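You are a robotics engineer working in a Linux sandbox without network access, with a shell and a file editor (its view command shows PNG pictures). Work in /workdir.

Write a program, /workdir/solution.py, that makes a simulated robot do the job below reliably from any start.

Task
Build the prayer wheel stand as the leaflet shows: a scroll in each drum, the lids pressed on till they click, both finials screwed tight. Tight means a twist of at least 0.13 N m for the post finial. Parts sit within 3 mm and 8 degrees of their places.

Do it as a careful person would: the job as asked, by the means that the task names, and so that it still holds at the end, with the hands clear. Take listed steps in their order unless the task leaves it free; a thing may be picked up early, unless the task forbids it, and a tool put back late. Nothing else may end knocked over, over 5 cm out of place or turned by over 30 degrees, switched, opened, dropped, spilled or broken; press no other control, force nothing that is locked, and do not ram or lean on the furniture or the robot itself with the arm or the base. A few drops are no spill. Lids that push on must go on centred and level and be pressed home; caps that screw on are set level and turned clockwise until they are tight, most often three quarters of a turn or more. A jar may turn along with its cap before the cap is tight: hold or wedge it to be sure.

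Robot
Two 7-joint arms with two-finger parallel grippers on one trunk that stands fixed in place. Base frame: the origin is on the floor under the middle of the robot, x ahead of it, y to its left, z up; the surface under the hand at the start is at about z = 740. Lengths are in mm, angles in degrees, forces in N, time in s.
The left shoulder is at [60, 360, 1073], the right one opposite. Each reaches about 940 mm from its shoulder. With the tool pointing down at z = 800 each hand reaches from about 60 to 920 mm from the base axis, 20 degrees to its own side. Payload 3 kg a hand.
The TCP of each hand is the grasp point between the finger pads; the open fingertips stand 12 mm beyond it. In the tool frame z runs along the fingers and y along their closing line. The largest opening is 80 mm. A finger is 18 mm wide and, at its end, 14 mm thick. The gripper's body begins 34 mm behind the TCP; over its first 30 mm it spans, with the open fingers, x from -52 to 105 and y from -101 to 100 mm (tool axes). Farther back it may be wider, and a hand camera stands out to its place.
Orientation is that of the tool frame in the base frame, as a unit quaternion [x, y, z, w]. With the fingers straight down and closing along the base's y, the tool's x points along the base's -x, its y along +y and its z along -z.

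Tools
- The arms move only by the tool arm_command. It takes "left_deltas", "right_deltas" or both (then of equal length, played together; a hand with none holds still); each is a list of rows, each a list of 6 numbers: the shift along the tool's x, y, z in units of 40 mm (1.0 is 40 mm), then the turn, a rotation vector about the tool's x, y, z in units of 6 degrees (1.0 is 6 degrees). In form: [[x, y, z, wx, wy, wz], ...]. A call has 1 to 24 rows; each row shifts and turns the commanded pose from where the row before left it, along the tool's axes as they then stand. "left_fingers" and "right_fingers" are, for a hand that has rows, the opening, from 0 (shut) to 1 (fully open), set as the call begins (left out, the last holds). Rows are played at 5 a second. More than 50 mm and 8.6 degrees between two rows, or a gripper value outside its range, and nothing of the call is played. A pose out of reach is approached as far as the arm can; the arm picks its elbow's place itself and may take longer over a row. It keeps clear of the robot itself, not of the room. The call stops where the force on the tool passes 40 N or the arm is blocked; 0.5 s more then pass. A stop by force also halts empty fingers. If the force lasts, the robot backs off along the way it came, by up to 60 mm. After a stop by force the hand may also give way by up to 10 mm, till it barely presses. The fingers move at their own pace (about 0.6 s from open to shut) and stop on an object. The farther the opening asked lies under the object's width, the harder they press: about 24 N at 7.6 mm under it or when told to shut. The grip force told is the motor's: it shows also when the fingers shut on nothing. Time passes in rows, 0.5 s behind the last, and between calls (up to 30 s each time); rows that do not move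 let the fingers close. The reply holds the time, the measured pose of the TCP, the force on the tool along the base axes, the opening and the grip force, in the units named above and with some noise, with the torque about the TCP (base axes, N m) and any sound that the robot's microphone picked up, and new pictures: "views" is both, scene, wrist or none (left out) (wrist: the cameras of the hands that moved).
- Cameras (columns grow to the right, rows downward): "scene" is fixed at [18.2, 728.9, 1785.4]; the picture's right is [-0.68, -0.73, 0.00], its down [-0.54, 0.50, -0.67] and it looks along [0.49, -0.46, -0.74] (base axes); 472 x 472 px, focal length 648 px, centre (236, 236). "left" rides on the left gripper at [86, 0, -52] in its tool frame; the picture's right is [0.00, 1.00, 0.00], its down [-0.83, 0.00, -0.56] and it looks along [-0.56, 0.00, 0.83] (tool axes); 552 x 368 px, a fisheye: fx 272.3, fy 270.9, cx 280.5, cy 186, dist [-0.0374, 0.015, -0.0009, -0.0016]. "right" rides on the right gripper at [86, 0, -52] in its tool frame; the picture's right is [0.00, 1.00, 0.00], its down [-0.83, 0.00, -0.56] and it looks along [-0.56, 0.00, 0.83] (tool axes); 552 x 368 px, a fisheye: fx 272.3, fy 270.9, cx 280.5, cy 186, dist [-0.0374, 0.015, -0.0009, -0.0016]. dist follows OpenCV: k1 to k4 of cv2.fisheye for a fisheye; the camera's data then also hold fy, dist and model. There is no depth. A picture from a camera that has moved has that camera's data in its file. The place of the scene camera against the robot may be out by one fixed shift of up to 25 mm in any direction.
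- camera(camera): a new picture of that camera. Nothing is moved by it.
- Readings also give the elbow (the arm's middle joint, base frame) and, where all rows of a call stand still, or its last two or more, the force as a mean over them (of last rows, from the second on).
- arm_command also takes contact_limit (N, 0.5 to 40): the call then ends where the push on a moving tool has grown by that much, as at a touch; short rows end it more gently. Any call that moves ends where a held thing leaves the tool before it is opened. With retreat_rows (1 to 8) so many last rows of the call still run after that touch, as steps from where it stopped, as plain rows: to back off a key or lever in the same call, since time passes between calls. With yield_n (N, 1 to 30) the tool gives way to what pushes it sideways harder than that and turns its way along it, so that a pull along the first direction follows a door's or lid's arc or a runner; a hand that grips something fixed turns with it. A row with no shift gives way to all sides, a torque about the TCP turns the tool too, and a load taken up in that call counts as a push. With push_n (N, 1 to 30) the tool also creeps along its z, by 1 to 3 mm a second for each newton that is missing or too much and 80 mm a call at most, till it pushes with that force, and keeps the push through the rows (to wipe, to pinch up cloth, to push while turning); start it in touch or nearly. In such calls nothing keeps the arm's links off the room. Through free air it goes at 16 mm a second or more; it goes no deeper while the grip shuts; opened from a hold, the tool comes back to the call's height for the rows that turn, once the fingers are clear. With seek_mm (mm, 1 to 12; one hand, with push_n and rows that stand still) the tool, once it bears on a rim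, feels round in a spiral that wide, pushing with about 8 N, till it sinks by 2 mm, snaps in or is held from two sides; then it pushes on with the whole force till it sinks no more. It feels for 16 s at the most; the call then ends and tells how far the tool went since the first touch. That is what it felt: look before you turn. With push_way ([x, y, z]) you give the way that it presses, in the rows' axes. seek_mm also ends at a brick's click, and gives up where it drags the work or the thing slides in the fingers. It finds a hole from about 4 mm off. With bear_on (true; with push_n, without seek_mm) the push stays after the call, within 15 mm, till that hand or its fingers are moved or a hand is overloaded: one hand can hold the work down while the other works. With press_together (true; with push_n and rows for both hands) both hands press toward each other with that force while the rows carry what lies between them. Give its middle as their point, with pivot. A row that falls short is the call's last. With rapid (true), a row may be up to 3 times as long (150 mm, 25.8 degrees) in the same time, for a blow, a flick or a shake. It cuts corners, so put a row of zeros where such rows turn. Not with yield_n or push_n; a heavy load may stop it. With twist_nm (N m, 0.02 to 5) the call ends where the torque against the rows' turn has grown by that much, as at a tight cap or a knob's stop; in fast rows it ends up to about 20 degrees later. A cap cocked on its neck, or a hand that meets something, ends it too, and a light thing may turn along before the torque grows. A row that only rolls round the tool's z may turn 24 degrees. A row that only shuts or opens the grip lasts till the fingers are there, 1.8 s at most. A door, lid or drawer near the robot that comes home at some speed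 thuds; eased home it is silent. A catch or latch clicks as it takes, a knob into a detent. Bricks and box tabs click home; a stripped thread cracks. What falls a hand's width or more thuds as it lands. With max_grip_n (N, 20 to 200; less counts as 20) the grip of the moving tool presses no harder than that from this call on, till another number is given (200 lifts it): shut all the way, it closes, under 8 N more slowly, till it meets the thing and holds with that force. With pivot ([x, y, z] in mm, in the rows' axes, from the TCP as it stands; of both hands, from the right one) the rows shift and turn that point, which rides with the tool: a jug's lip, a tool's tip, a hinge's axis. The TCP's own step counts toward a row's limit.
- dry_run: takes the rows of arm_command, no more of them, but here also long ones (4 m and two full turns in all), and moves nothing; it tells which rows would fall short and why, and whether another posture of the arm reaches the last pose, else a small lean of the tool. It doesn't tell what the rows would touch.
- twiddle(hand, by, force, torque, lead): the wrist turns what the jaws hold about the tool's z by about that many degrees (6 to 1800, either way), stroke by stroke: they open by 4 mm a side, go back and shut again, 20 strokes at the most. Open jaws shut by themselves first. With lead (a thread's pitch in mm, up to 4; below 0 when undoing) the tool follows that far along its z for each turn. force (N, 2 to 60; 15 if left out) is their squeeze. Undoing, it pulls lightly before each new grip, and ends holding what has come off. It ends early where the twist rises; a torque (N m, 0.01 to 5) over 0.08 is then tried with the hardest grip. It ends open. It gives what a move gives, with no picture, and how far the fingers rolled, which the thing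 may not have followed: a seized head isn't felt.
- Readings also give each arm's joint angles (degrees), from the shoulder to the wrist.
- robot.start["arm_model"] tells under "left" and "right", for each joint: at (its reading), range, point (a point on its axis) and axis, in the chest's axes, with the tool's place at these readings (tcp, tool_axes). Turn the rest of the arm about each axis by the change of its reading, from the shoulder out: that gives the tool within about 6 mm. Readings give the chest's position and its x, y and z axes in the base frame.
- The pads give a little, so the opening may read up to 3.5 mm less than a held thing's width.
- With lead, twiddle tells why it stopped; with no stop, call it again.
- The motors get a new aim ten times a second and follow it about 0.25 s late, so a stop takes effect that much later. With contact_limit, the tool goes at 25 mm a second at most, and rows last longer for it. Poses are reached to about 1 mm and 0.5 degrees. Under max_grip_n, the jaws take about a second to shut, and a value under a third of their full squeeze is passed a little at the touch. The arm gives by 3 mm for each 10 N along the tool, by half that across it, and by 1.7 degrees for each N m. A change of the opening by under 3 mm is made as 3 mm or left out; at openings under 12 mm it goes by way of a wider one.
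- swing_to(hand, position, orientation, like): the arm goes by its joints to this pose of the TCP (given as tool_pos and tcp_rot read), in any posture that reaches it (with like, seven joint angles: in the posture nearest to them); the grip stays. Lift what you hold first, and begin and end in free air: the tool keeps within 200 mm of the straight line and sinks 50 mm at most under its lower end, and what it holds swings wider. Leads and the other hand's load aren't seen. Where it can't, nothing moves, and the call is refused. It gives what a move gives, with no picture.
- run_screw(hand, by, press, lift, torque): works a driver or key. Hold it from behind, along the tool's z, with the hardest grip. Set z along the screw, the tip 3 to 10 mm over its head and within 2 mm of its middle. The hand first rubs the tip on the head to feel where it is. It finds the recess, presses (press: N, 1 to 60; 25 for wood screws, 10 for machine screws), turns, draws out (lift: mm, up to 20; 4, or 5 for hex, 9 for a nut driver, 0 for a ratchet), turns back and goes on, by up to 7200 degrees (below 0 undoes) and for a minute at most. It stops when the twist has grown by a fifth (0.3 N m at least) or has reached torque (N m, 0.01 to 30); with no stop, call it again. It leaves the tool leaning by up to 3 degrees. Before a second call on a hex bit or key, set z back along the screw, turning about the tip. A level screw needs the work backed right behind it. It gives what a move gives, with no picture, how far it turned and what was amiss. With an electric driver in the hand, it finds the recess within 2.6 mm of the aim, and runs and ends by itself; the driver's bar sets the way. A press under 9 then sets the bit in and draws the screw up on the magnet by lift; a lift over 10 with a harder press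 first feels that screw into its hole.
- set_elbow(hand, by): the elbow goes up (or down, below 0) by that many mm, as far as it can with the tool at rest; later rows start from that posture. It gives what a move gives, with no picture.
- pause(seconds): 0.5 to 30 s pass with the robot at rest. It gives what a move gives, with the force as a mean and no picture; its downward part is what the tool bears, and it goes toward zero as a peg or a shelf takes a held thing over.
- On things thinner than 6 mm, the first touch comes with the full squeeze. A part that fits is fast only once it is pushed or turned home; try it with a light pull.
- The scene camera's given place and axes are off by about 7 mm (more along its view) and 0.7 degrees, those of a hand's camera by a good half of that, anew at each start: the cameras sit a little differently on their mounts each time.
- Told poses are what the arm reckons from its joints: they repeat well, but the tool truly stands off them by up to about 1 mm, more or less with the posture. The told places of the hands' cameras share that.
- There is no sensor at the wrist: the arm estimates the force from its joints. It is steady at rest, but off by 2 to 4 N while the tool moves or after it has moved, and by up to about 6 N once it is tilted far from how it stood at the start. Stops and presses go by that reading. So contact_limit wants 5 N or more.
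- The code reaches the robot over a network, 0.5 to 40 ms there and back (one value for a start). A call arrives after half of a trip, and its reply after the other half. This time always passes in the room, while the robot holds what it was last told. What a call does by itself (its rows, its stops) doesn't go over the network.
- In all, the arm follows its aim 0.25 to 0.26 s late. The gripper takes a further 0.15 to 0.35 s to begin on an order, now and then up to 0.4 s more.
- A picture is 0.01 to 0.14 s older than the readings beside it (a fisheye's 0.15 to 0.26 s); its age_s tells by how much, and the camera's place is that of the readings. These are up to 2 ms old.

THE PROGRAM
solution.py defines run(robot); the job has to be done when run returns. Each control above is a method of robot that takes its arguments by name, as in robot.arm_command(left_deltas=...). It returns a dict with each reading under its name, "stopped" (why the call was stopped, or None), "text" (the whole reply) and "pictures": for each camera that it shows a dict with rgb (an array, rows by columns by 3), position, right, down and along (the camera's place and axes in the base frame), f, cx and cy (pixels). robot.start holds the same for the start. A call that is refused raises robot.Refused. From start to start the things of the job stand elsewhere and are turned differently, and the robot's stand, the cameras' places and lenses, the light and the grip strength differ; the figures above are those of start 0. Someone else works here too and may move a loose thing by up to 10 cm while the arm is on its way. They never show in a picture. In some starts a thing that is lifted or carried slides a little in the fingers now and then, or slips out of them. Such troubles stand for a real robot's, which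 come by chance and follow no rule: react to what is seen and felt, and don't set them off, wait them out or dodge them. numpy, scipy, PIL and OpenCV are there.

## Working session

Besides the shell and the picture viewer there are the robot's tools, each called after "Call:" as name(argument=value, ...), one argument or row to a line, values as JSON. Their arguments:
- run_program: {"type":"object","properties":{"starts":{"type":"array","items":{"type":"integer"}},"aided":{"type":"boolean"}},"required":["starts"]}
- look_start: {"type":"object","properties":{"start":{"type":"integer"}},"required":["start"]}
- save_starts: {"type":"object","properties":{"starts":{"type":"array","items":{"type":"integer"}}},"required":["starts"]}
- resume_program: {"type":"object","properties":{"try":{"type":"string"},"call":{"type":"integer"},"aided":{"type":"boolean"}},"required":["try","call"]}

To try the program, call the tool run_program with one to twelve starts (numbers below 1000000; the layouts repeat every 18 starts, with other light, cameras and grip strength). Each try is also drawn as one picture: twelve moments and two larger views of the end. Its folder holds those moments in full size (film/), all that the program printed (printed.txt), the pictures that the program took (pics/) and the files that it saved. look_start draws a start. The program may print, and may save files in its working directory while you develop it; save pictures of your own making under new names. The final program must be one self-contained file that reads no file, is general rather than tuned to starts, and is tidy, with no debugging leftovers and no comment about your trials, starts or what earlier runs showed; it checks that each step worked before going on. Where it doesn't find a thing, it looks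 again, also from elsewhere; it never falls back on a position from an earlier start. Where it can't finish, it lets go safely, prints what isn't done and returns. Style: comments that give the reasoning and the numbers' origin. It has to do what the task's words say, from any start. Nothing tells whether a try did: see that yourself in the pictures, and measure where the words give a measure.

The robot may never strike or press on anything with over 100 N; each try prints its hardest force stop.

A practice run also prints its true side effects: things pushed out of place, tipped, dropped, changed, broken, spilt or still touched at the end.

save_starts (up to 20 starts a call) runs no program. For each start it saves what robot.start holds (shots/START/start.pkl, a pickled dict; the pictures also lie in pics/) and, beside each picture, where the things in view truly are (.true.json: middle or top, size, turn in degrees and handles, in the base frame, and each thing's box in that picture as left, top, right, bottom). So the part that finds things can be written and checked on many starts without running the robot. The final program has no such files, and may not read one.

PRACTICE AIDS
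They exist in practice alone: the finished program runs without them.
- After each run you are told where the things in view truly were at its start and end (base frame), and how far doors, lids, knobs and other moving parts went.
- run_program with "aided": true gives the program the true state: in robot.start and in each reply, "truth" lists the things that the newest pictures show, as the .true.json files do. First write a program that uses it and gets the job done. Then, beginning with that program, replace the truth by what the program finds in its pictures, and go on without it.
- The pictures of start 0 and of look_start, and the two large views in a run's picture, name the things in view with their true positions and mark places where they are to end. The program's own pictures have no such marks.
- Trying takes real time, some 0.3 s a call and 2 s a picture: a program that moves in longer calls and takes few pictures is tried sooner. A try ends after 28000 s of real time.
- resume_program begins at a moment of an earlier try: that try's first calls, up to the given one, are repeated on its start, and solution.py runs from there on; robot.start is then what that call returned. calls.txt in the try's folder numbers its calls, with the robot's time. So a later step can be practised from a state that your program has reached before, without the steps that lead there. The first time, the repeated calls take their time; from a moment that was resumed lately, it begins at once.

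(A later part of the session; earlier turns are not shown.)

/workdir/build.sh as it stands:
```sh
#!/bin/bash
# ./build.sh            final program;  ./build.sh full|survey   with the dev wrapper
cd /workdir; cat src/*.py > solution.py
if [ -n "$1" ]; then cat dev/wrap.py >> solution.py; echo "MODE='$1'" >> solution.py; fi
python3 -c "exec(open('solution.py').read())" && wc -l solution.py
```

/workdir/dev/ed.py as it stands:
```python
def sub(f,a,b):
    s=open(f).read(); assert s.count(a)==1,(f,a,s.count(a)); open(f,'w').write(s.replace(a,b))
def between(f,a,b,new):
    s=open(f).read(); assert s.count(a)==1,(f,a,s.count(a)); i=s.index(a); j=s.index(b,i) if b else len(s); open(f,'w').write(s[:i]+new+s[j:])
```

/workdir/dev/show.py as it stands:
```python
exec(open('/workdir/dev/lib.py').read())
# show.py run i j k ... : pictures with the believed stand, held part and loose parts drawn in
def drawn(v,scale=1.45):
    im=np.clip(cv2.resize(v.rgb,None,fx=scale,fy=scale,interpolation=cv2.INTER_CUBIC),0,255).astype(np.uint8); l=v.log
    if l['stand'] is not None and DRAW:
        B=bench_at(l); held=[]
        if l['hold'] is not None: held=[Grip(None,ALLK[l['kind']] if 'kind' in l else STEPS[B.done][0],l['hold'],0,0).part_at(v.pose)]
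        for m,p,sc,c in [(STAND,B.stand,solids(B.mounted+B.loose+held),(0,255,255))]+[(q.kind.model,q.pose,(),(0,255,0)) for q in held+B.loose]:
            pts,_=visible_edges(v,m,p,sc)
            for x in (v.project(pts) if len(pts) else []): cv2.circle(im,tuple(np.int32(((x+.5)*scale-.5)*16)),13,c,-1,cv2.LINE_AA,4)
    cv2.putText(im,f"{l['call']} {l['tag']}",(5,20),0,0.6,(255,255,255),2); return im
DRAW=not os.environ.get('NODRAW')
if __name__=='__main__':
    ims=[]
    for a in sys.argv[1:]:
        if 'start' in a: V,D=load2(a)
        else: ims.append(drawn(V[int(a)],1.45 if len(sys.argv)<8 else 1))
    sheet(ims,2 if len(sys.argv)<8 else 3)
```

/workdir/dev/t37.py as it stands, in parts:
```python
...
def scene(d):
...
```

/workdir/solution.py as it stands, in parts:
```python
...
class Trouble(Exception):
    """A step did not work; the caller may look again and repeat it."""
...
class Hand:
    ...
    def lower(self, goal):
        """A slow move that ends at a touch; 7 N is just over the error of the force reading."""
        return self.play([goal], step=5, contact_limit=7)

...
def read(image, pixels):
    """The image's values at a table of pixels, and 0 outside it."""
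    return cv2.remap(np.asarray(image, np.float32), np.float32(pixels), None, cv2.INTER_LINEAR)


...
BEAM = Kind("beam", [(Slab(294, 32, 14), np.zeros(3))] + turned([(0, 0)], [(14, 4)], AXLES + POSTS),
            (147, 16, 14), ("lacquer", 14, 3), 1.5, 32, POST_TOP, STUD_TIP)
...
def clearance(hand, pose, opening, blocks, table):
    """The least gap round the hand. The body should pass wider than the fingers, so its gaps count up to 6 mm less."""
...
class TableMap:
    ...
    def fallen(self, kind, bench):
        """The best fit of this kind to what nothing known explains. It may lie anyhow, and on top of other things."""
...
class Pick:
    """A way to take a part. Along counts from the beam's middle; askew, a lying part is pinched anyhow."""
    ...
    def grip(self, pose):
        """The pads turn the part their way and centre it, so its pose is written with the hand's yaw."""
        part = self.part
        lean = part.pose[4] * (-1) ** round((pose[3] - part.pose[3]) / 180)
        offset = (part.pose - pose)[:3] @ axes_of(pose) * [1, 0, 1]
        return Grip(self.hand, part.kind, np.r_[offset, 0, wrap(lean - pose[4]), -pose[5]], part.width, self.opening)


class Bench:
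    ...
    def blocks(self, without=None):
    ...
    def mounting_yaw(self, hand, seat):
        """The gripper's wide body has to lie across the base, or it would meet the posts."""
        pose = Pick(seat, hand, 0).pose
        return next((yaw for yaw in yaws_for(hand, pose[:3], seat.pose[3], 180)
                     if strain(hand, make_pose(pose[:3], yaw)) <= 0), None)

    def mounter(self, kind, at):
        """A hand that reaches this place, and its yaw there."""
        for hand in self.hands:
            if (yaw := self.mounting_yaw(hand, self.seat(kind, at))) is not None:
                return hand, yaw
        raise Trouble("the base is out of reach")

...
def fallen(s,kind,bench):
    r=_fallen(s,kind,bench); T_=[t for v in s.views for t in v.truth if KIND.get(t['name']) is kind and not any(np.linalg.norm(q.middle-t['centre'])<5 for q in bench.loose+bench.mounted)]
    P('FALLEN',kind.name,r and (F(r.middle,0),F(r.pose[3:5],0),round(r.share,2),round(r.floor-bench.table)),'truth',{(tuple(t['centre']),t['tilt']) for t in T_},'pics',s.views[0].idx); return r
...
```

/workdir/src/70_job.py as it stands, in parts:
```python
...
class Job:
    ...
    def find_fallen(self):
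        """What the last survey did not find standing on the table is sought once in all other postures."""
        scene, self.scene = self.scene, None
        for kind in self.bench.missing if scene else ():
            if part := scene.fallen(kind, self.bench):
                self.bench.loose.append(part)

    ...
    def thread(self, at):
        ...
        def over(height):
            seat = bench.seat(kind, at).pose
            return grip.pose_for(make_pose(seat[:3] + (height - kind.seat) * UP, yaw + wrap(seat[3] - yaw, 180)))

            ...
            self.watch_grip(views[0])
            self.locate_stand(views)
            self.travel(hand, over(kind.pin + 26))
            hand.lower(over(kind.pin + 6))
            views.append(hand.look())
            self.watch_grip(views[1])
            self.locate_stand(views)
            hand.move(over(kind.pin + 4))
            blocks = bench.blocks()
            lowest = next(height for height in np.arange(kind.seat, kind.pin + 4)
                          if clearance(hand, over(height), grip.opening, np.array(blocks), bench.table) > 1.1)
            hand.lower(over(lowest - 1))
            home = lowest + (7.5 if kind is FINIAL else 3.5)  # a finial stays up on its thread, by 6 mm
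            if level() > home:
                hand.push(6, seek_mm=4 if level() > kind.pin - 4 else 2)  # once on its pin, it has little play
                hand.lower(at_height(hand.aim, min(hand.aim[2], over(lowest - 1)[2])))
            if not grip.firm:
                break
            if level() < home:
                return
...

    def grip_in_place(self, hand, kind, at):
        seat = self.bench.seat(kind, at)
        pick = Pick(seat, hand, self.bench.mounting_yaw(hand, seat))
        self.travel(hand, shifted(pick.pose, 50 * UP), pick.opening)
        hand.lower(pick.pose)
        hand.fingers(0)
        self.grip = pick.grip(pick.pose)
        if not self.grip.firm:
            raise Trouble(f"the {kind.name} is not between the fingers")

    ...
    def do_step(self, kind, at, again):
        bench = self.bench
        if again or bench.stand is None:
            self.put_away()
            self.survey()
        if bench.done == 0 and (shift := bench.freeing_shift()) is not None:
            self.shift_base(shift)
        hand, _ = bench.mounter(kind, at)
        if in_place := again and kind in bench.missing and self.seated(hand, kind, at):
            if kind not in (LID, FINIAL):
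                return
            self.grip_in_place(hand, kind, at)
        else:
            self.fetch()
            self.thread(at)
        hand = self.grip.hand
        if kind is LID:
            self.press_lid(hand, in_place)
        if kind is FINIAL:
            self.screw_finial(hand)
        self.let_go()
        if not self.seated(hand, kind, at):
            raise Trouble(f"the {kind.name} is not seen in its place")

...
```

Call:
resume_program(
  try="025_start18",
  call=287,
  aided=true,
)

```text
start 18: the program ran to its end; ended at 1175 s after 332 calls; force stops 0; side effects: pw beam was dropped, not set down; picture: runs/033_start18/film.png
truly, at the start (base frame, mm): shell bearing ring middle [627.0, -77.0, 744.0], turned 99.0 degrees; blue prayer drum middle [709.0, 390.0, 765.0], turned 55.0 degrees; mantra scroll middle [545.0, 516.0, 760.0], turned 3.0 degrees; shell bearing ring middle [710.0, -243.0, 744.0], turned 15.0 degrees; red prayer drum middle [598.0, 441.0, 765.0], turned 6.0 degrees; mantra scroll middle [511.0, 401.0, 760.0], turned -148.0 degrees; shell bearing ring middle [624.0, -29.0, 744.0], turned -44.0 degrees; green prayer drum middle [697.0, 509.0, 765.0], turned 130.0 degrees; mantra scroll middle [818.0, 416.0, 760.0], turned 158.0 degrees; top beam middle [597.0, 211.0, 747.0], turned -98.0 degrees; drum lid middle [802.0, 124.0, 753.0], turned 165.0 degrees; drum lid middle [635.0, -243.0, 753.0], turned 95.0 degrees; drum lid middle [625.0, -162.0, 753.0], turned 113.0 degrees; post finial middle [520.0, 211.0, 753.0], turned -18.0 degrees; post finial middle [703.0, -91.0, 753.0], turned 137.0 degrees; wheel stand base middle [700.0, 150.0, 805.0], turned -90.0 degrees
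truly, at the end (base frame, mm): blue prayer drum middle [701.0, 222.0, 796.0], turned -1.0 degrees; shell bearing ring middle [701.0, 78.0, 766.0], turned 55.0 degrees; red prayer drum middle [701.0, 149.0, 796.0], turned -53.0 degrees; green prayer drum middle [701.0, 78.0, 796.0], turned 65.0 degrees; top beam middle [623.0, 154.0, 747.0], turned 90.0 degrees; drum lid middle [701.0, 149.0, 829.0], turned -84.0 degrees; drum lid middle [701.0, 78.0, 829.0], turned 134.0 degrees; drum lid middle [701.0, 222.0, 829.0], turned -111.0 degrees; post finial middle [496.0, 200.0, 753.0], turned -80.0 degrees; post finial middle [703.0, -91.0, 753.0], turned 137.0 degrees; wheel stand base middle [700.0, 150.0, 805.0], turned -90.0 degrees; leaflet middle [994.0, 229.0, 873.0], turned -82.0 degrees
#103 set() ['[573.7 219.3 740.6 -96.7 0.0 0.0]']
#163 {((543.0, 176.0, 747.0), 180, None)} ['[542.7 176.0 740.6 -115.5 0.0 0.0]']
#235 {((565.0, 163.0, 747.0), 180, None)} ['[565.1 163.3 740.6 -68.0 0.0 0.0]']
#283 {((559.0, 347.0, 747.0), 0, None)} ['[558.6 346.6 740.6 -107.9 0.0 0.0]']
#332 {((623.0, 154.0, 747.0), 0, None)} ['[622.6 154.5 740.6 -89.6 0.0 0.0]']
```

```bash
cd /workdir; ./build.sh; grep -A1 "take beam" runs/033_start18/trace.txt | cut -c1-110 | grep -v "^--"; NODRAW=1 python3 dev/show.py 033_start18 $(grep -A1 "take beam" runs/033_start18/trace.txt | grep measure | awk '{print $4}' | sed -n '1,2p;5,8p')
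```

```text
1531 solution.py
#40   take beam [597.1 211.0 740.6 -98.4 0.0] left [82 -10] 136 t 560
#43     measure pic 18 ok share 1.00 cov 1.00 d [0.1 -0.2 0.0 -0.1] true-est [-0.1 0.2 -0.6]
#52   take beam [600.3 380.2 740.6 -120.0 0.0] left [-120 0]  t 614
#56     measure pic 19 ok share 1.00 cov 1.00 d [0.2 -0.1 0.0 -0.1] true-est [-0.5 -0.1 -0.6]
#103  take beam [573.7 219.3 740.6 -96.7 0.0] left [-97 -10] 136 t 698
#106    measure pic 39 ok share 1.00 cov 1.00 d [0.7 -0.4 0.0 -0.0] 
#114  take beam [600.5 379.3 740.6 -120.1 -0.0] left [-120 0]  t 742
#118    measure pic 40 ok share 0.99 cov 1.00 d [-0.3 0.3 0.0 -0.1] true-est [-0.2 0.4 -0.6]
#163  take beam [542.7 176.0 740.6 -115.5 0.0] left [-116 -10] 136 t 827
#166    measure pic 60 ok share 1.00 cov 1.00 d [0.5 -0.5 0.0 -0.1] true-est [-0.2 0.4 -0.6]
#174  take beam [600.3 378.8 740.6 -120.3 -0.0] left [-120 0]  t 861
#178    measure pic 61 NONE share 0.15 cov 0.00 d [-3.1 -7.7 0.0 3.4] true-est [91.8 41.9 -0.6]
#186  take beam [688.7 413.0 740.6 -120.2 0.0] left [-120 0]  t 880
#190    measure pic 65 ok share 1.00 cov 1.00 d [0.0 -0.3 0.0 -0.0] true-est [0.3 0.2 -0.6]
#235  take beam [565.1 163.3 740.6 -68.0 0.0] left [-68 0]  t 967
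#238    measure pic 85 ok share 1.00 cov 1.00 d [0.5 -0.4 0.0 -0.1] true-est [-0.5 0.1 -0.6]
#283  take beam [558.6 346.6 740.6 -107.9 0.0] left [-108 0]  t 1069
#286    measure pic 105 ok share 0.99 cov 0.95 d [0.1 -0.1 0.0 0.0] true-est [0.3 0.5 -0.6]
```

View /workdir/dev/m.png

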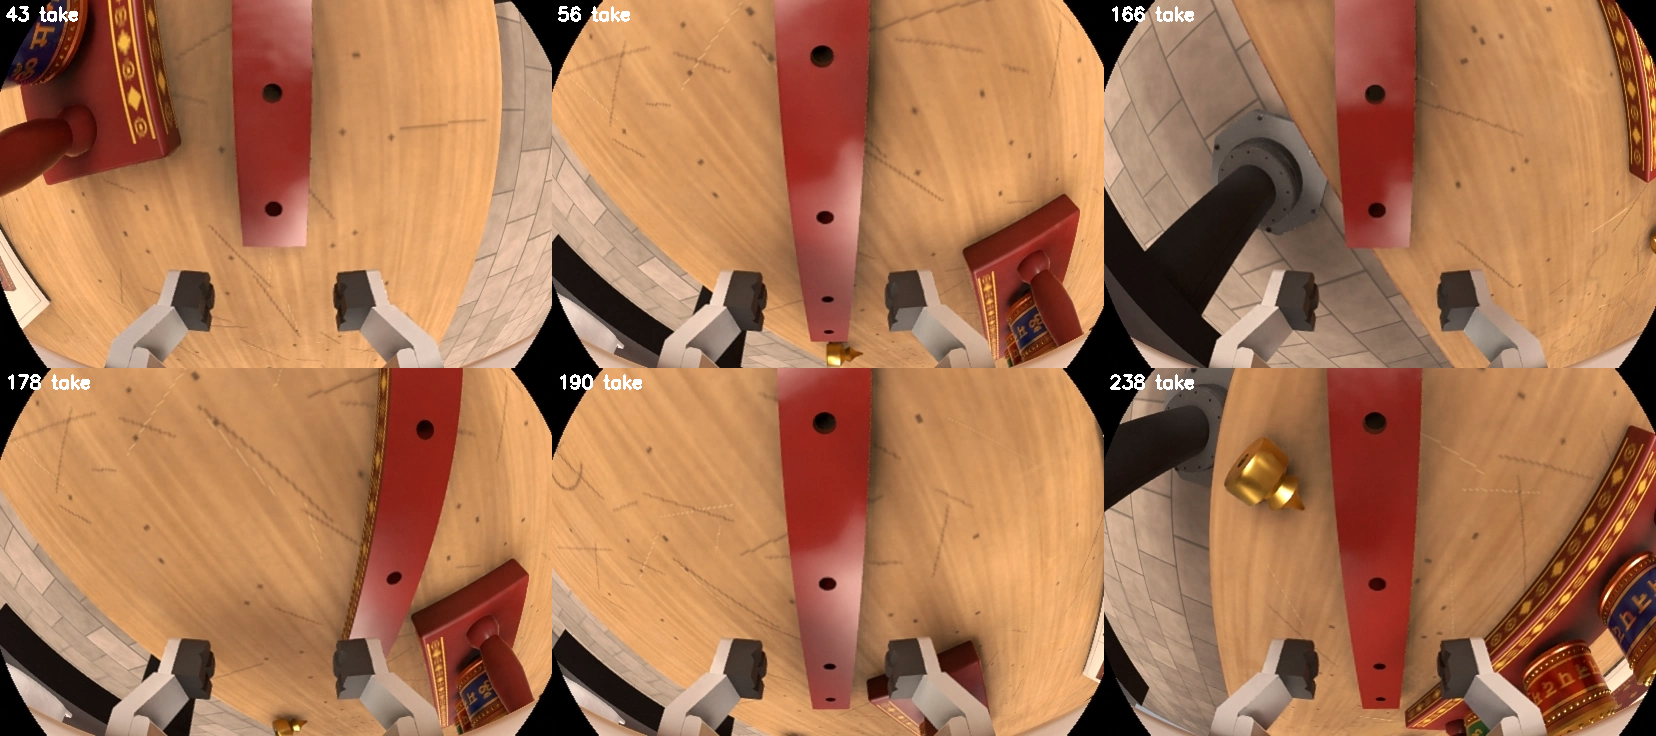

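```bash
cd /workdir; cat > /tmp/e.py <<'E'
exec(open('/workdir/dev/ed.py').read())
f='src/70_job.py'
sub(f,'''        """What the last survey did not find standing on the table is sought once in all other postures."""
''','''        """What the last survey did not find standing on the table is sought once in all other postures.

        The beam needs no such search: it comes to rest flat, and its two faces are alike."""
''')
sub(f,'if part := scene.fallen(kind, self.bench):','if kind is not BEAM and (part := scene.fallen(kind, self.bench)):')
between(f,'            blocks = bench.blocks()\n            lowest = next','            hand.lower(over(lowest - 1))','''            blocks = np.array(bench.blocks())
            lowest = next((height for height in np.arange(kind.seat, kind.pin + 4)
                           if clearance(hand, over(height), grip.opening, blocks, bench.table) > 1.1), None)
            if lowest is None:
                raise Trouble(f"there is no room for the {hand.name} hand over the pin")
''')
sub(f,'''    def grip_in_place(self, hand, kind, at):
        seat = self.bench.seat(kind, at)
        pick = Pick(seat, hand, self.bench.mounting_yaw(hand, seat))
''','''    def grip_in_place(self, kind, at):
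        hand, yaw = self.bench.mounter(kind, at)
        pick = Pick(self.bench.seat(kind, at), hand, yaw)
''')
sub(f,'self.grip_in_place(hand, kind, at)','self.grip_in_place(kind, at)')
E
python3 /tmp/e.py; ./build.sh; awk 'length>120' solution.py; rm -rf bak/src_034; cp -r src bak/src_034; md5sum solution.py
```

```text
1535 solution.py
cc4c213210e8b7550fb6ad56eb8d897d  solution.py
```

Call:
run_program(
  starts=[108,109,110,111,112,113],
)

```text
start 108: the program ran to its end; ended at 1075 s after 413 calls; force stops 0; side effects: none; picture: runs/034_start108/film.png
truly, at the start (base frame, mm): shell bearing ring middle [627.0, -77.0, 744.0], turned 99.0 degrees; blue prayer drum middle [709.0, 389.0, 765.0], turned 55.0 degrees; mantra scroll middle [545.0, 516.0, 760.0], turned 3.0 degrees; shell bearing ring middle [710.0, -243.0, 744.0], turned 15.0 degrees; red prayer drum middle [598.0, 441.0, 765.0], turned 6.0 degrees; mantra scroll middle [511.0, 401.0, 760.0], turned -148.0 degrees; shell bearing ring middle [624.0, -29.0, 744.0], turned -44.0 degrees; green prayer drum middle [697.0, 509.0, 765.0], turned 130.0 degrees; mantra scroll middle [818.0, 416.0, 760.0], turned 158.0 degrees; top beam middle [598.0, 211.0, 747.0], turned -98.0 degrees; drum lid middle [802.0, 124.0, 753.0], turned 165.0 degrees; drum lid middle [635.0, -243.0, 753.0], turned 95.0 degrees; drum lid middle [625.0, -162.0, 753.0], turned 113.0 degrees; post finial middle [520.0, 211.0, 753.0], turned -18.0 degrees; post finial middle [703.0, -91.0, 753.0], turned 137.0 degrees; wheel stand base middle [700.0, 150.0, 805.0], turned -90.0 degrees
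truly, at the end (base frame, mm): blue prayer drum middle [702.0, 221.0, 796.0], turned 1.0 degrees; red prayer drum middle [701.0, 148.0, 796.0], turned -55.0 degrees; green prayer drum middle [702.0, 77.0, 796.0], turned 65.0 degrees; top beam middle [700.0, 149.0, 853.0], turned 90.0 degrees; drum lid middle [701.0, 148.0, 829.0], turned -90.0 degrees; drum lid middle [702.0, 77.0, 829.0], turned 135.0 degrees; drum lid middle [702.0, 221.0, 829.0], turned -113.0 degrees; post finial middle [700.0, 274.0, 878.0], turned -164.0 degrees; post finial middle [702.0, 24.0, 878.0], turned -51.0 degrees; wheel stand base middle [701.0, 149.0, 805.0], turned -90.0 degrees
Mounted the ring.
Mounted the ring.
Mounted the ring.
Mounted the blue drum.
Mounted the red drum.
Mounted the green drum.
Mounted the scroll.
Mounted the scroll.
Mounted the scroll.
Mounted the lid.
Mounted the lid.
Mounted the lid.
Mounted the beam.
Mounted the finial.
Mounted the finial.
The stand is built.

start 109: the program ran to its end; ended at 1188 s after 478 calls; force stops 0; side effects: none; picture: runs/034_start109/film.png
truly, at the start (base frame, mm): shell bearing ring middle [781.0, 359.0, 744.0], turned -9.0 degrees; blue prayer drum middle [551.0, 554.0, 765.0], turned 93.0 degrees; mantra scroll middle [837.0, 485.0, 760.0], turned 58.0 degrees; shell bearing ring middle [805.0, 135.0, 744.0], turned 143.0 degrees; red prayer drum middle [707.0, 620.0, 765.0], turned 154.0 degrees; mantra scroll middle [541.0, 462.0, 760.0], turned 25.0 degrees; shell bearing ring middle [752.0, -76.0, 744.0], turned -15.0 degrees; green prayer drum middle [702.0, 507.0, 765.0], turned 49.0 degrees; mantra scroll middle [881.0, 577.0, 760.0], turned 56.0 degrees; top beam middle [600.0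, 223.0, 747.0], turned -88.0 degrees; drum lid middle [678.0, 11.0, 753.0], turned 10.0 degrees; drum lid middle [799.0, 17.0, 753.0], turned 171.0 degrees; drum lid middle [641.0, -168.0, 753.0], turned 64.0 degrees; post finial middle [548.0, -20.0, 753.0], turned 25.0 degrees; post finial middle [753.0, -186.0, 753.0], turned -80.0 degrees; wheel stand base middle [700.0, 250.0, 805.0], turned -90.0 degrees
truly, at the end (base frame, mm): blue prayer drum middle [701.0, 321.0, 796.0], turned 22.0 degrees; red prayer drum middle [701.0, 249.0, 796.0], turned 85.0 degrees; green prayer drum middle [700.0, 176.0, 796.0], turned -16.0 degrees; top beam middle [701.0, 250.0, 853.0], turned -90.0 degrees; drum lid middle [701.0, 321.0, 829.0], turned -12.0 degrees; drum lid middle [700.0, 176.0, 829.0], turned -128.0 degrees; drum lid middle [701.0, 249.0, 829.0], turned 57.0 degrees; post finial middle [700.0, 374.0, 878.0], turned -112.0 degrees; post finial middle [700.0, 124.0, 878.0], turned 151.0 degrees; wheel stand base middle [700.0, 249.0, 805.0], turned -90.0 degrees
Mounted the ring.
Mounted the ring.
Mounted the ring.
Mounted the blue drum.
Mounted the red drum.
Mounted the green drum.
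Mounted the scroll.
Mounted the scroll.
Mounted the scroll.
Mounted the lid.
Mounted the lid.
Mounted the lid.
Mounted the beam.
Mounted the finial.
Mounted the finial.
The stand is built.

start 110: the program ran to its end; ended at 1063 s after 412 calls; force stops 0; side effects: none; picture: runs/034_start110/film.png
truly, at the start (base frame, mm): shell bearing ring middle [574.0, 143.0, 744.0], turned -73.0 degrees; blue prayer drum middle [753.0, 536.0, 765.0], turned -167.0 degrees; mantra scroll middle [764.0, 334.0, 760.0], turned -162.0 degrees; shell bearing ring middle [666.0, 16.0, 744.0], turned 159.0 degrees; red prayer drum middle [641.0, 566.0, 765.0], turned 91.0 degrees; mantra scroll middle [455.0, 311.0, 760.0], turned -34.0 degrees; shell bearing ring middle [686.0, -129.0, 744.0], turned 96.0 degrees; green prayer drum middle [477.0, 493.0, 765.0], turned -57.0 degrees; mantra scroll middle [585.0, 440.0, 760.0], turned -85.0 degrees; top beam middle [520.0, 250.0, 747.0], turned -90.0 degrees; drum lid middle [489.0, 32.0, 753.0], turned -70.0 degrees; drum lid middle [599.0, 39.0, 753.0], turned -73.0 degrees; drum lid middle [797.0, -89.0, 753.0], turned 66.0 degrees; post finial middle [715.0, 6.0, 753.0], turned 77.0 degrees; post finial middle [566.0, -57.0, 753.0], turned 33.0 degrees; wheel stand base middle [650.0, 250.0, 805.0], turned -90.0 degrees
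truly, at the end (base frame, mm): blue prayer drum middle [650.0, 319.0, 796.0], turned 128.0 degrees; red prayer drum middle [647.0, 248.0, 796.0], turned 20.0 degrees; green prayer drum middle [649.0, 175.0, 796.0], turned -127.0 degrees; top beam middle [649.0, 248.0, 853.0], turned -90.0 degrees; drum lid middle [650.0, 319.0, 829.0], turned -85.0 degrees; drum lid middle [647.0, 248.0, 829.0], turned -94.0 degrees; drum lid middle [649.0, 175.0, 829.0], turned -32.0 degrees; post finial middle [649.0, 372.0, 878.0], turned -138.0 degrees; post finial middle [648.0, 122.0, 878.0], turned 99.0 degrees; wheel stand base middle [648.0, 247.0, 805.0], turned -90.0 degrees
Mounted the ring.
Mounted the ring.
Mounted the ring.
Mounted the blue drum.
Mounted the red drum.
Mounted the green drum.
Mounted the scroll.
Mounted the scroll.
Mounted the scroll.
Mounted the lid.
Mounted the lid.
Mounted the lid.
Mounted the beam.
Mounted the finial.
Mounted the finial.
The stand is built.

start 111: the program ran to its end; ended at 1264 s after 527 calls; force stops 0; side effects: none; picture: runs/034_start111/film.png
truly, at the start (base frame, mm): shell bearing ring middle [639.0, -231.0, 744.0], turned -177.0 degrees; blue prayer drum middle [632.0, 384.0, 765.0], turned -177.0 degrees; mantra scroll middle [722.0, 277.0, 760.0], turned -83.0 degrees; shell bearing ring middle [837.0, -196.0, 744.0], turned 124.0 degrees; red prayer drum middle [594.0, 492.0, 765.0], turned -180.0 degrees; mantra scroll middle [446.0, 275.0, 760.0], turned -7.0 degrees; shell bearing ring middle [571.0, -227.0, 744.0], turned 42.0 degrees; green prayer drum middle [527.0, 304.0, 765.0], turned 45.0 degrees; mantra scroll middle [822.0, 448.0, 760.0], turned -137.0 degrees; top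 beam middle [528.0, 29.0, 747.0], turned -104.0 degrees; drum lid middle [538.0, -350.0, 753.0], turned -137.0 degrees; drum lid middle [473.0, -250.0, 753.0], turned 173.0 degrees; drum lid middle [686.0, -377.0, 753.0], turned 154.0 degrees; post finial middle [753.0, 3.0, 753.0], turned 126.0 degrees; post finial middle [623.0, -178.0, 753.0], turned -17.0 degrees; wheel stand base middle [650.0, 50.0, 805.0], turned -90.0 degrees
truly, at the end (base frame, mm): blue prayer drum middle [650.0, 123.0, 796.0], turned 135.0 degrees; red prayer drum middle [651.0, 52.0, 796.0], turned 116.0 degrees; green prayer drum middle [652.0, -22.0, 796.0], turned 0.0 degrees; top beam middle [651.0, 51.0, 853.0], turned -88.0 degrees; drum lid middle [651.0, 52.0, 829.0], turned -85.0 degrees; drum lid middle [650.0, 123.0, 829.0], turned 179.0 degrees; drum lid middle [652.0, -22.0, 829.0], turned -156.0 degrees; post finial middle [648.0, 176.0, 878.0], turned -133.0 degrees; post finial middle [654.0, -74.0, 878.0], turned 139.0 degrees; wheel stand base middle [651.0, 51.0, 805.0], turned -89.0 degrees
Mounted the ring.
Mounted the ring.
Mounted the ring.
Mounted the blue drum.
Mounted the red drum.
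Mounted the green drum.
Mounted the scroll.
Mounted the scroll.
Mounted the scroll.
Mounted the lid.
Mounted the lid.
Mounted the lid.
Mounted the beam.
Mounted the finial.
Trouble with the finial: the left hand does not get there.
Mounted the finial.
The stand is built.

start 112: the program ran to its end; ended at 1189 s after 466 calls; force stops 0; side effects: none; picture: runs/034_start112/film.png
truly, at the start (base frame, mm): shell bearing ring middle [831.0, 225.0, 744.0], turned 177.0 degrees; blue prayer drum middle [676.0, 499.0, 765.0], turned -171.0 degrees; mantra scroll middle [604.0, 604.0, 760.0], turned -132.0 degrees; shell bearing ring middle [840.0, -25.0, 744.0], turned 112.0 degrees; red prayer drum middle [799.0, 532.0, 765.0], turned -129.0 degrees; mantra scroll middle [762.0, 634.0, 760.0], turned 56.0 degrees; shell bearing ring middle [828.0, -126.0, 744.0], turned -93.0 degrees; green prayer drum middle [559.0, 373.0, 765.0], turned 96.0 degrees; mantra scroll middle [826.0, 434.0, 760.0], turned -177.0 degrees; top beam middle [634.0, 218.0, 747.0], turned -92.0 degrees; drum lid middle [550.0, 204.0, 753.0], turned -175.0 degrees; drum lid middle [699.0, -39.0, 753.0], turned -73.0 degrees; drum lid middle [652.0, -152.0, 753.0], turned 124.0 degrees; post finial middle [557.0, 62.0, 753.0], turned -70.0 degrees; post finial middle [790.0, -187.0, 753.0], turned -33.0 degrees; wheel stand base middle [750.0, 200.0, 805.0], turned -90.0 degrees
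truly, at the end (base frame, mm): blue prayer drum middle [750.0, 272.0, 796.0], turned 125.0 degrees; red prayer drum middle [751.0, 199.0, 796.0], turned 164.0 degrees; green prayer drum middle [751.0, 127.0, 796.0], turned 45.0 degrees; top beam middle [750.0, 200.0, 853.0], turned 91.0 degrees; drum lid middle [750.0, 272.0, 829.0], turned 157.0 degrees; drum lid middle [751.0, 127.0, 829.0], turned -94.0 degrees; drum lid middle [751.0, 199.0, 829.0], turned -106.0 degrees; post finial middle [750.0, 324.0, 878.0], turned 130.0 degrees; post finial middle [751.0, 74.0, 878.0], turned 170.0 degrees; wheel stand base middle [750.0, 199.0, 805.0], turned -90.0 degrees
Mounted the ring.
Mounted the ring.
Mounted the ring.
Mounted the blue drum.
Mounted the red drum.
Mounted the green drum.
Mounted the scroll.
Mounted the scroll.
Mounted the scroll.
Mounted the lid.
Mounted the lid.
Mounted the lid.
Mounted the beam.
Mounted the finial.
Mounted the finial.
The stand is built.

start 113: the program ran to its end; ended at 1078 s after 413 calls; force stops 0; side effects: none; picture: runs/034_start113/film.png
truly, at the start (base frame, mm): shell bearing ring middle [599.0, 47.0, 744.0], turned -139.0 degrees; blue prayer drum middle [560.0, 537.0, 765.0], turned 78.0 degrees; mantra scroll middle [780.0, 496.0, 760.0], turned 33.0 degrees; shell bearing ring middle [574.0, -89.0, 744.0], turned 9.0 degrees; red prayer drum middle [646.0, 610.0, 765.0], turned 131.0 degrees; mantra scroll middle [694.0, 503.0, 760.0], turned -33.0 degrees; shell bearing ring middle [818.0, -80.0, 744.0], turned -172.0 degrees; green prayer drum middle [759.0, 215.0, 765.0], turned -107.0 degrees; mantra scroll middle [577.0, 705.0, 760.0], turned -88.0 degrees; top beam middle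 [482.0, 263.0, 747.0], turned -79.0 degrees; drum lid middle [498.0, 54.0, 753.0], turned 140.0 degrees; drum lid middle [667.0, -76.0, 753.0], turned 165.0 degrees; drum lid middle [709.0, -182.0, 753.0], turned 119.0 degrees; post finial middle [604.0, -160.0, 753.0], turned 91.0 degrees; post finial middle [677.0, 50.0, 753.0], turned -142.0 degrees; wheel stand base middle [650.0, 250.0, 805.0], turned -90.0 degrees
truly, at the end (base frame, mm): blue prayer drum middle [653.0, 321.0, 796.0], turned 7.0 degrees; red prayer drum middle [653.0, 249.0, 796.0], turned 57.0 degrees; green prayer drum middle [653.0, 176.0, 796.0], turned -47.0 degrees; top beam middle [653.0, 249.0, 853.0], turned -90.0 degrees; drum lid middle [653.0, 321.0, 829.0], turned 123.0 degrees; drum lid middle [653.0, 249.0, 829.0], turned 155.0 degrees; drum lid middle [653.0, 176.0, 829.0], turned 112.0 degrees; post finial middle [652.0, 374.0, 878.0], turned -138.0 degrees; post finial middle [652.0, 124.0, 878.0], turned 109.0 degrees; wheel stand base middle [652.0, 249.0, 805.0], turned -90.0 degrees; leaflet middle [928.0, 200.0, 873.0], turned -94.0 degrees
Mounted the ring.
Mounted the ring.
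Mounted the ring.
Mounted the blue drum.
Mounted the red drum.
Mounted the green drum.
Mounted the scroll.
Mounted the scroll.
Mounted the scroll.
Mounted the lid.
Mounted the lid.
Mounted the lid.
Mounted the beam.
Mounted the finial.
Mounted the finial.
The stand is built.
```

```bash
cd /workdir && md5sum solution.py && ls runs | tail -12 && ls runs/034_start111
```

```text
cc4c213210e8b7550fb6ad56eb8d897d  solution.py
031_start10
031_start17
031_start39
031_start41
032_start18
033_start18
034_start108
034_start109
034_start110
034_start111
034_start112
034_start113
calls.txt
film
film.png
pics
printed.txt
solution.py
```

View /workdir/runs/034_start111/film.png

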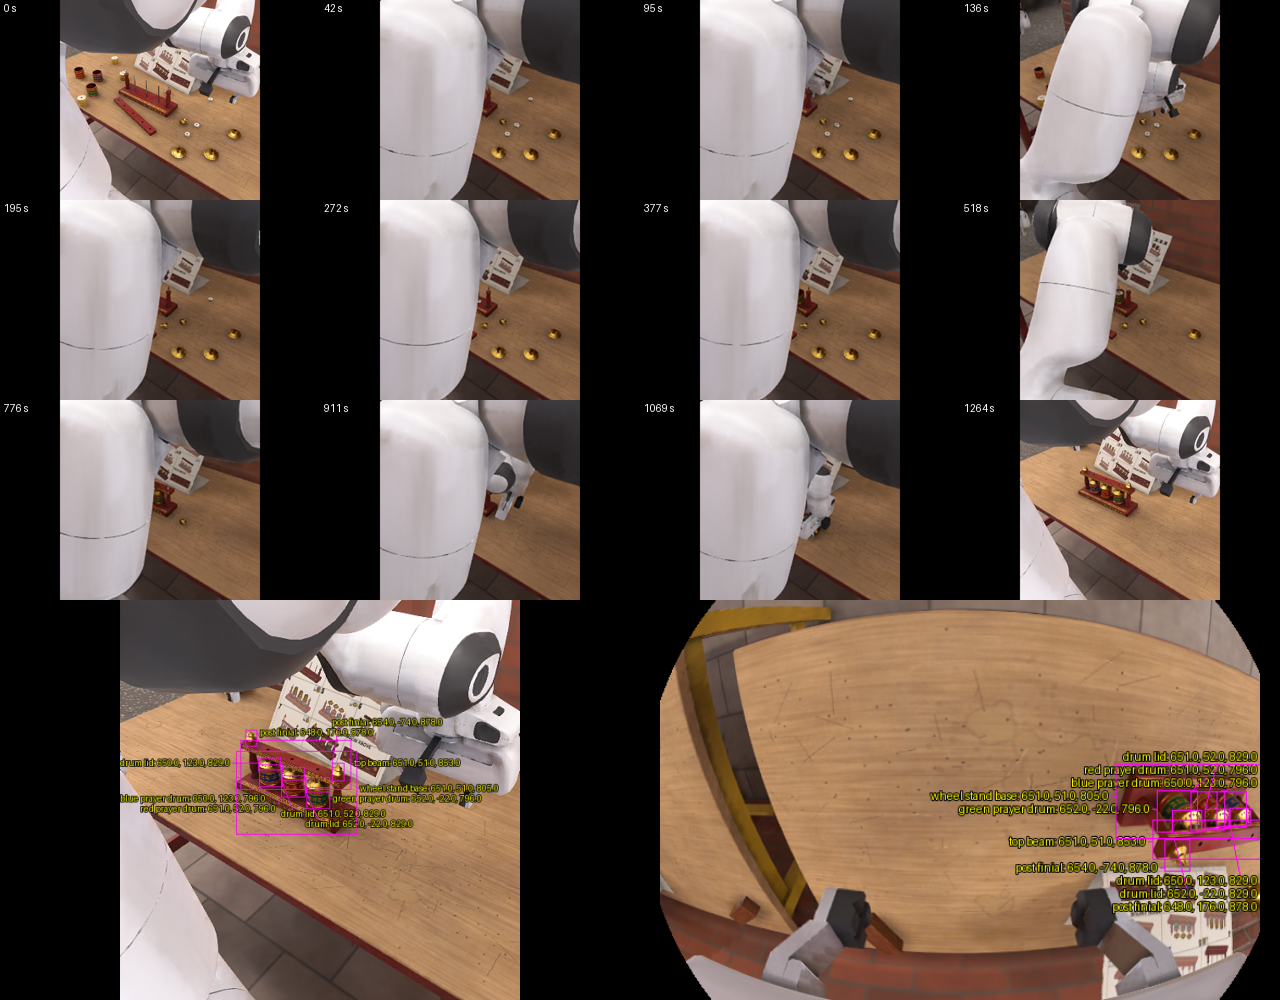

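```bash
cd /workdir && for d in runs/034_*; do echo $d; cat $d/printed.txt | tail -5; tail -1 $d/calls.txt | cut -c1-150; done
```

```text
runs/034_start108
Mounted the lid.
Mounted the beam.
Mounted the finial.
Mounted the finial.
The stand is built.
413 1075.3 s arm_command
runs/034_start109
Mounted the lid.
Mounted the beam.
Mounted the finial.
Mounted the finial.
The stand is built.
478 1188.2 s arm_command
runs/034_start110
Mounted the lid.
Mounted the beam.
Mounted the finial.
Mounted the finial.
The stand is built.
412 1062.8 s arm_command
runs/034_start111
Mounted the beam.
Mounted the finial.
Trouble with the finial: the left hand does not get there.
Mounted the finial.
The stand is built.
527 1263.8 s arm_command
runs/034_start112
Mounted the lid.
Mounted the beam.
Mounted the finial.
Mounted the finial.
The stand is built.
466 1189.4 s arm_command
runs/034_start113
Mounted the lid.
Mounted the beam.
Mounted the finial.
Mounted the finial.
The stand is built.
413 1078.2 s arm_command
```

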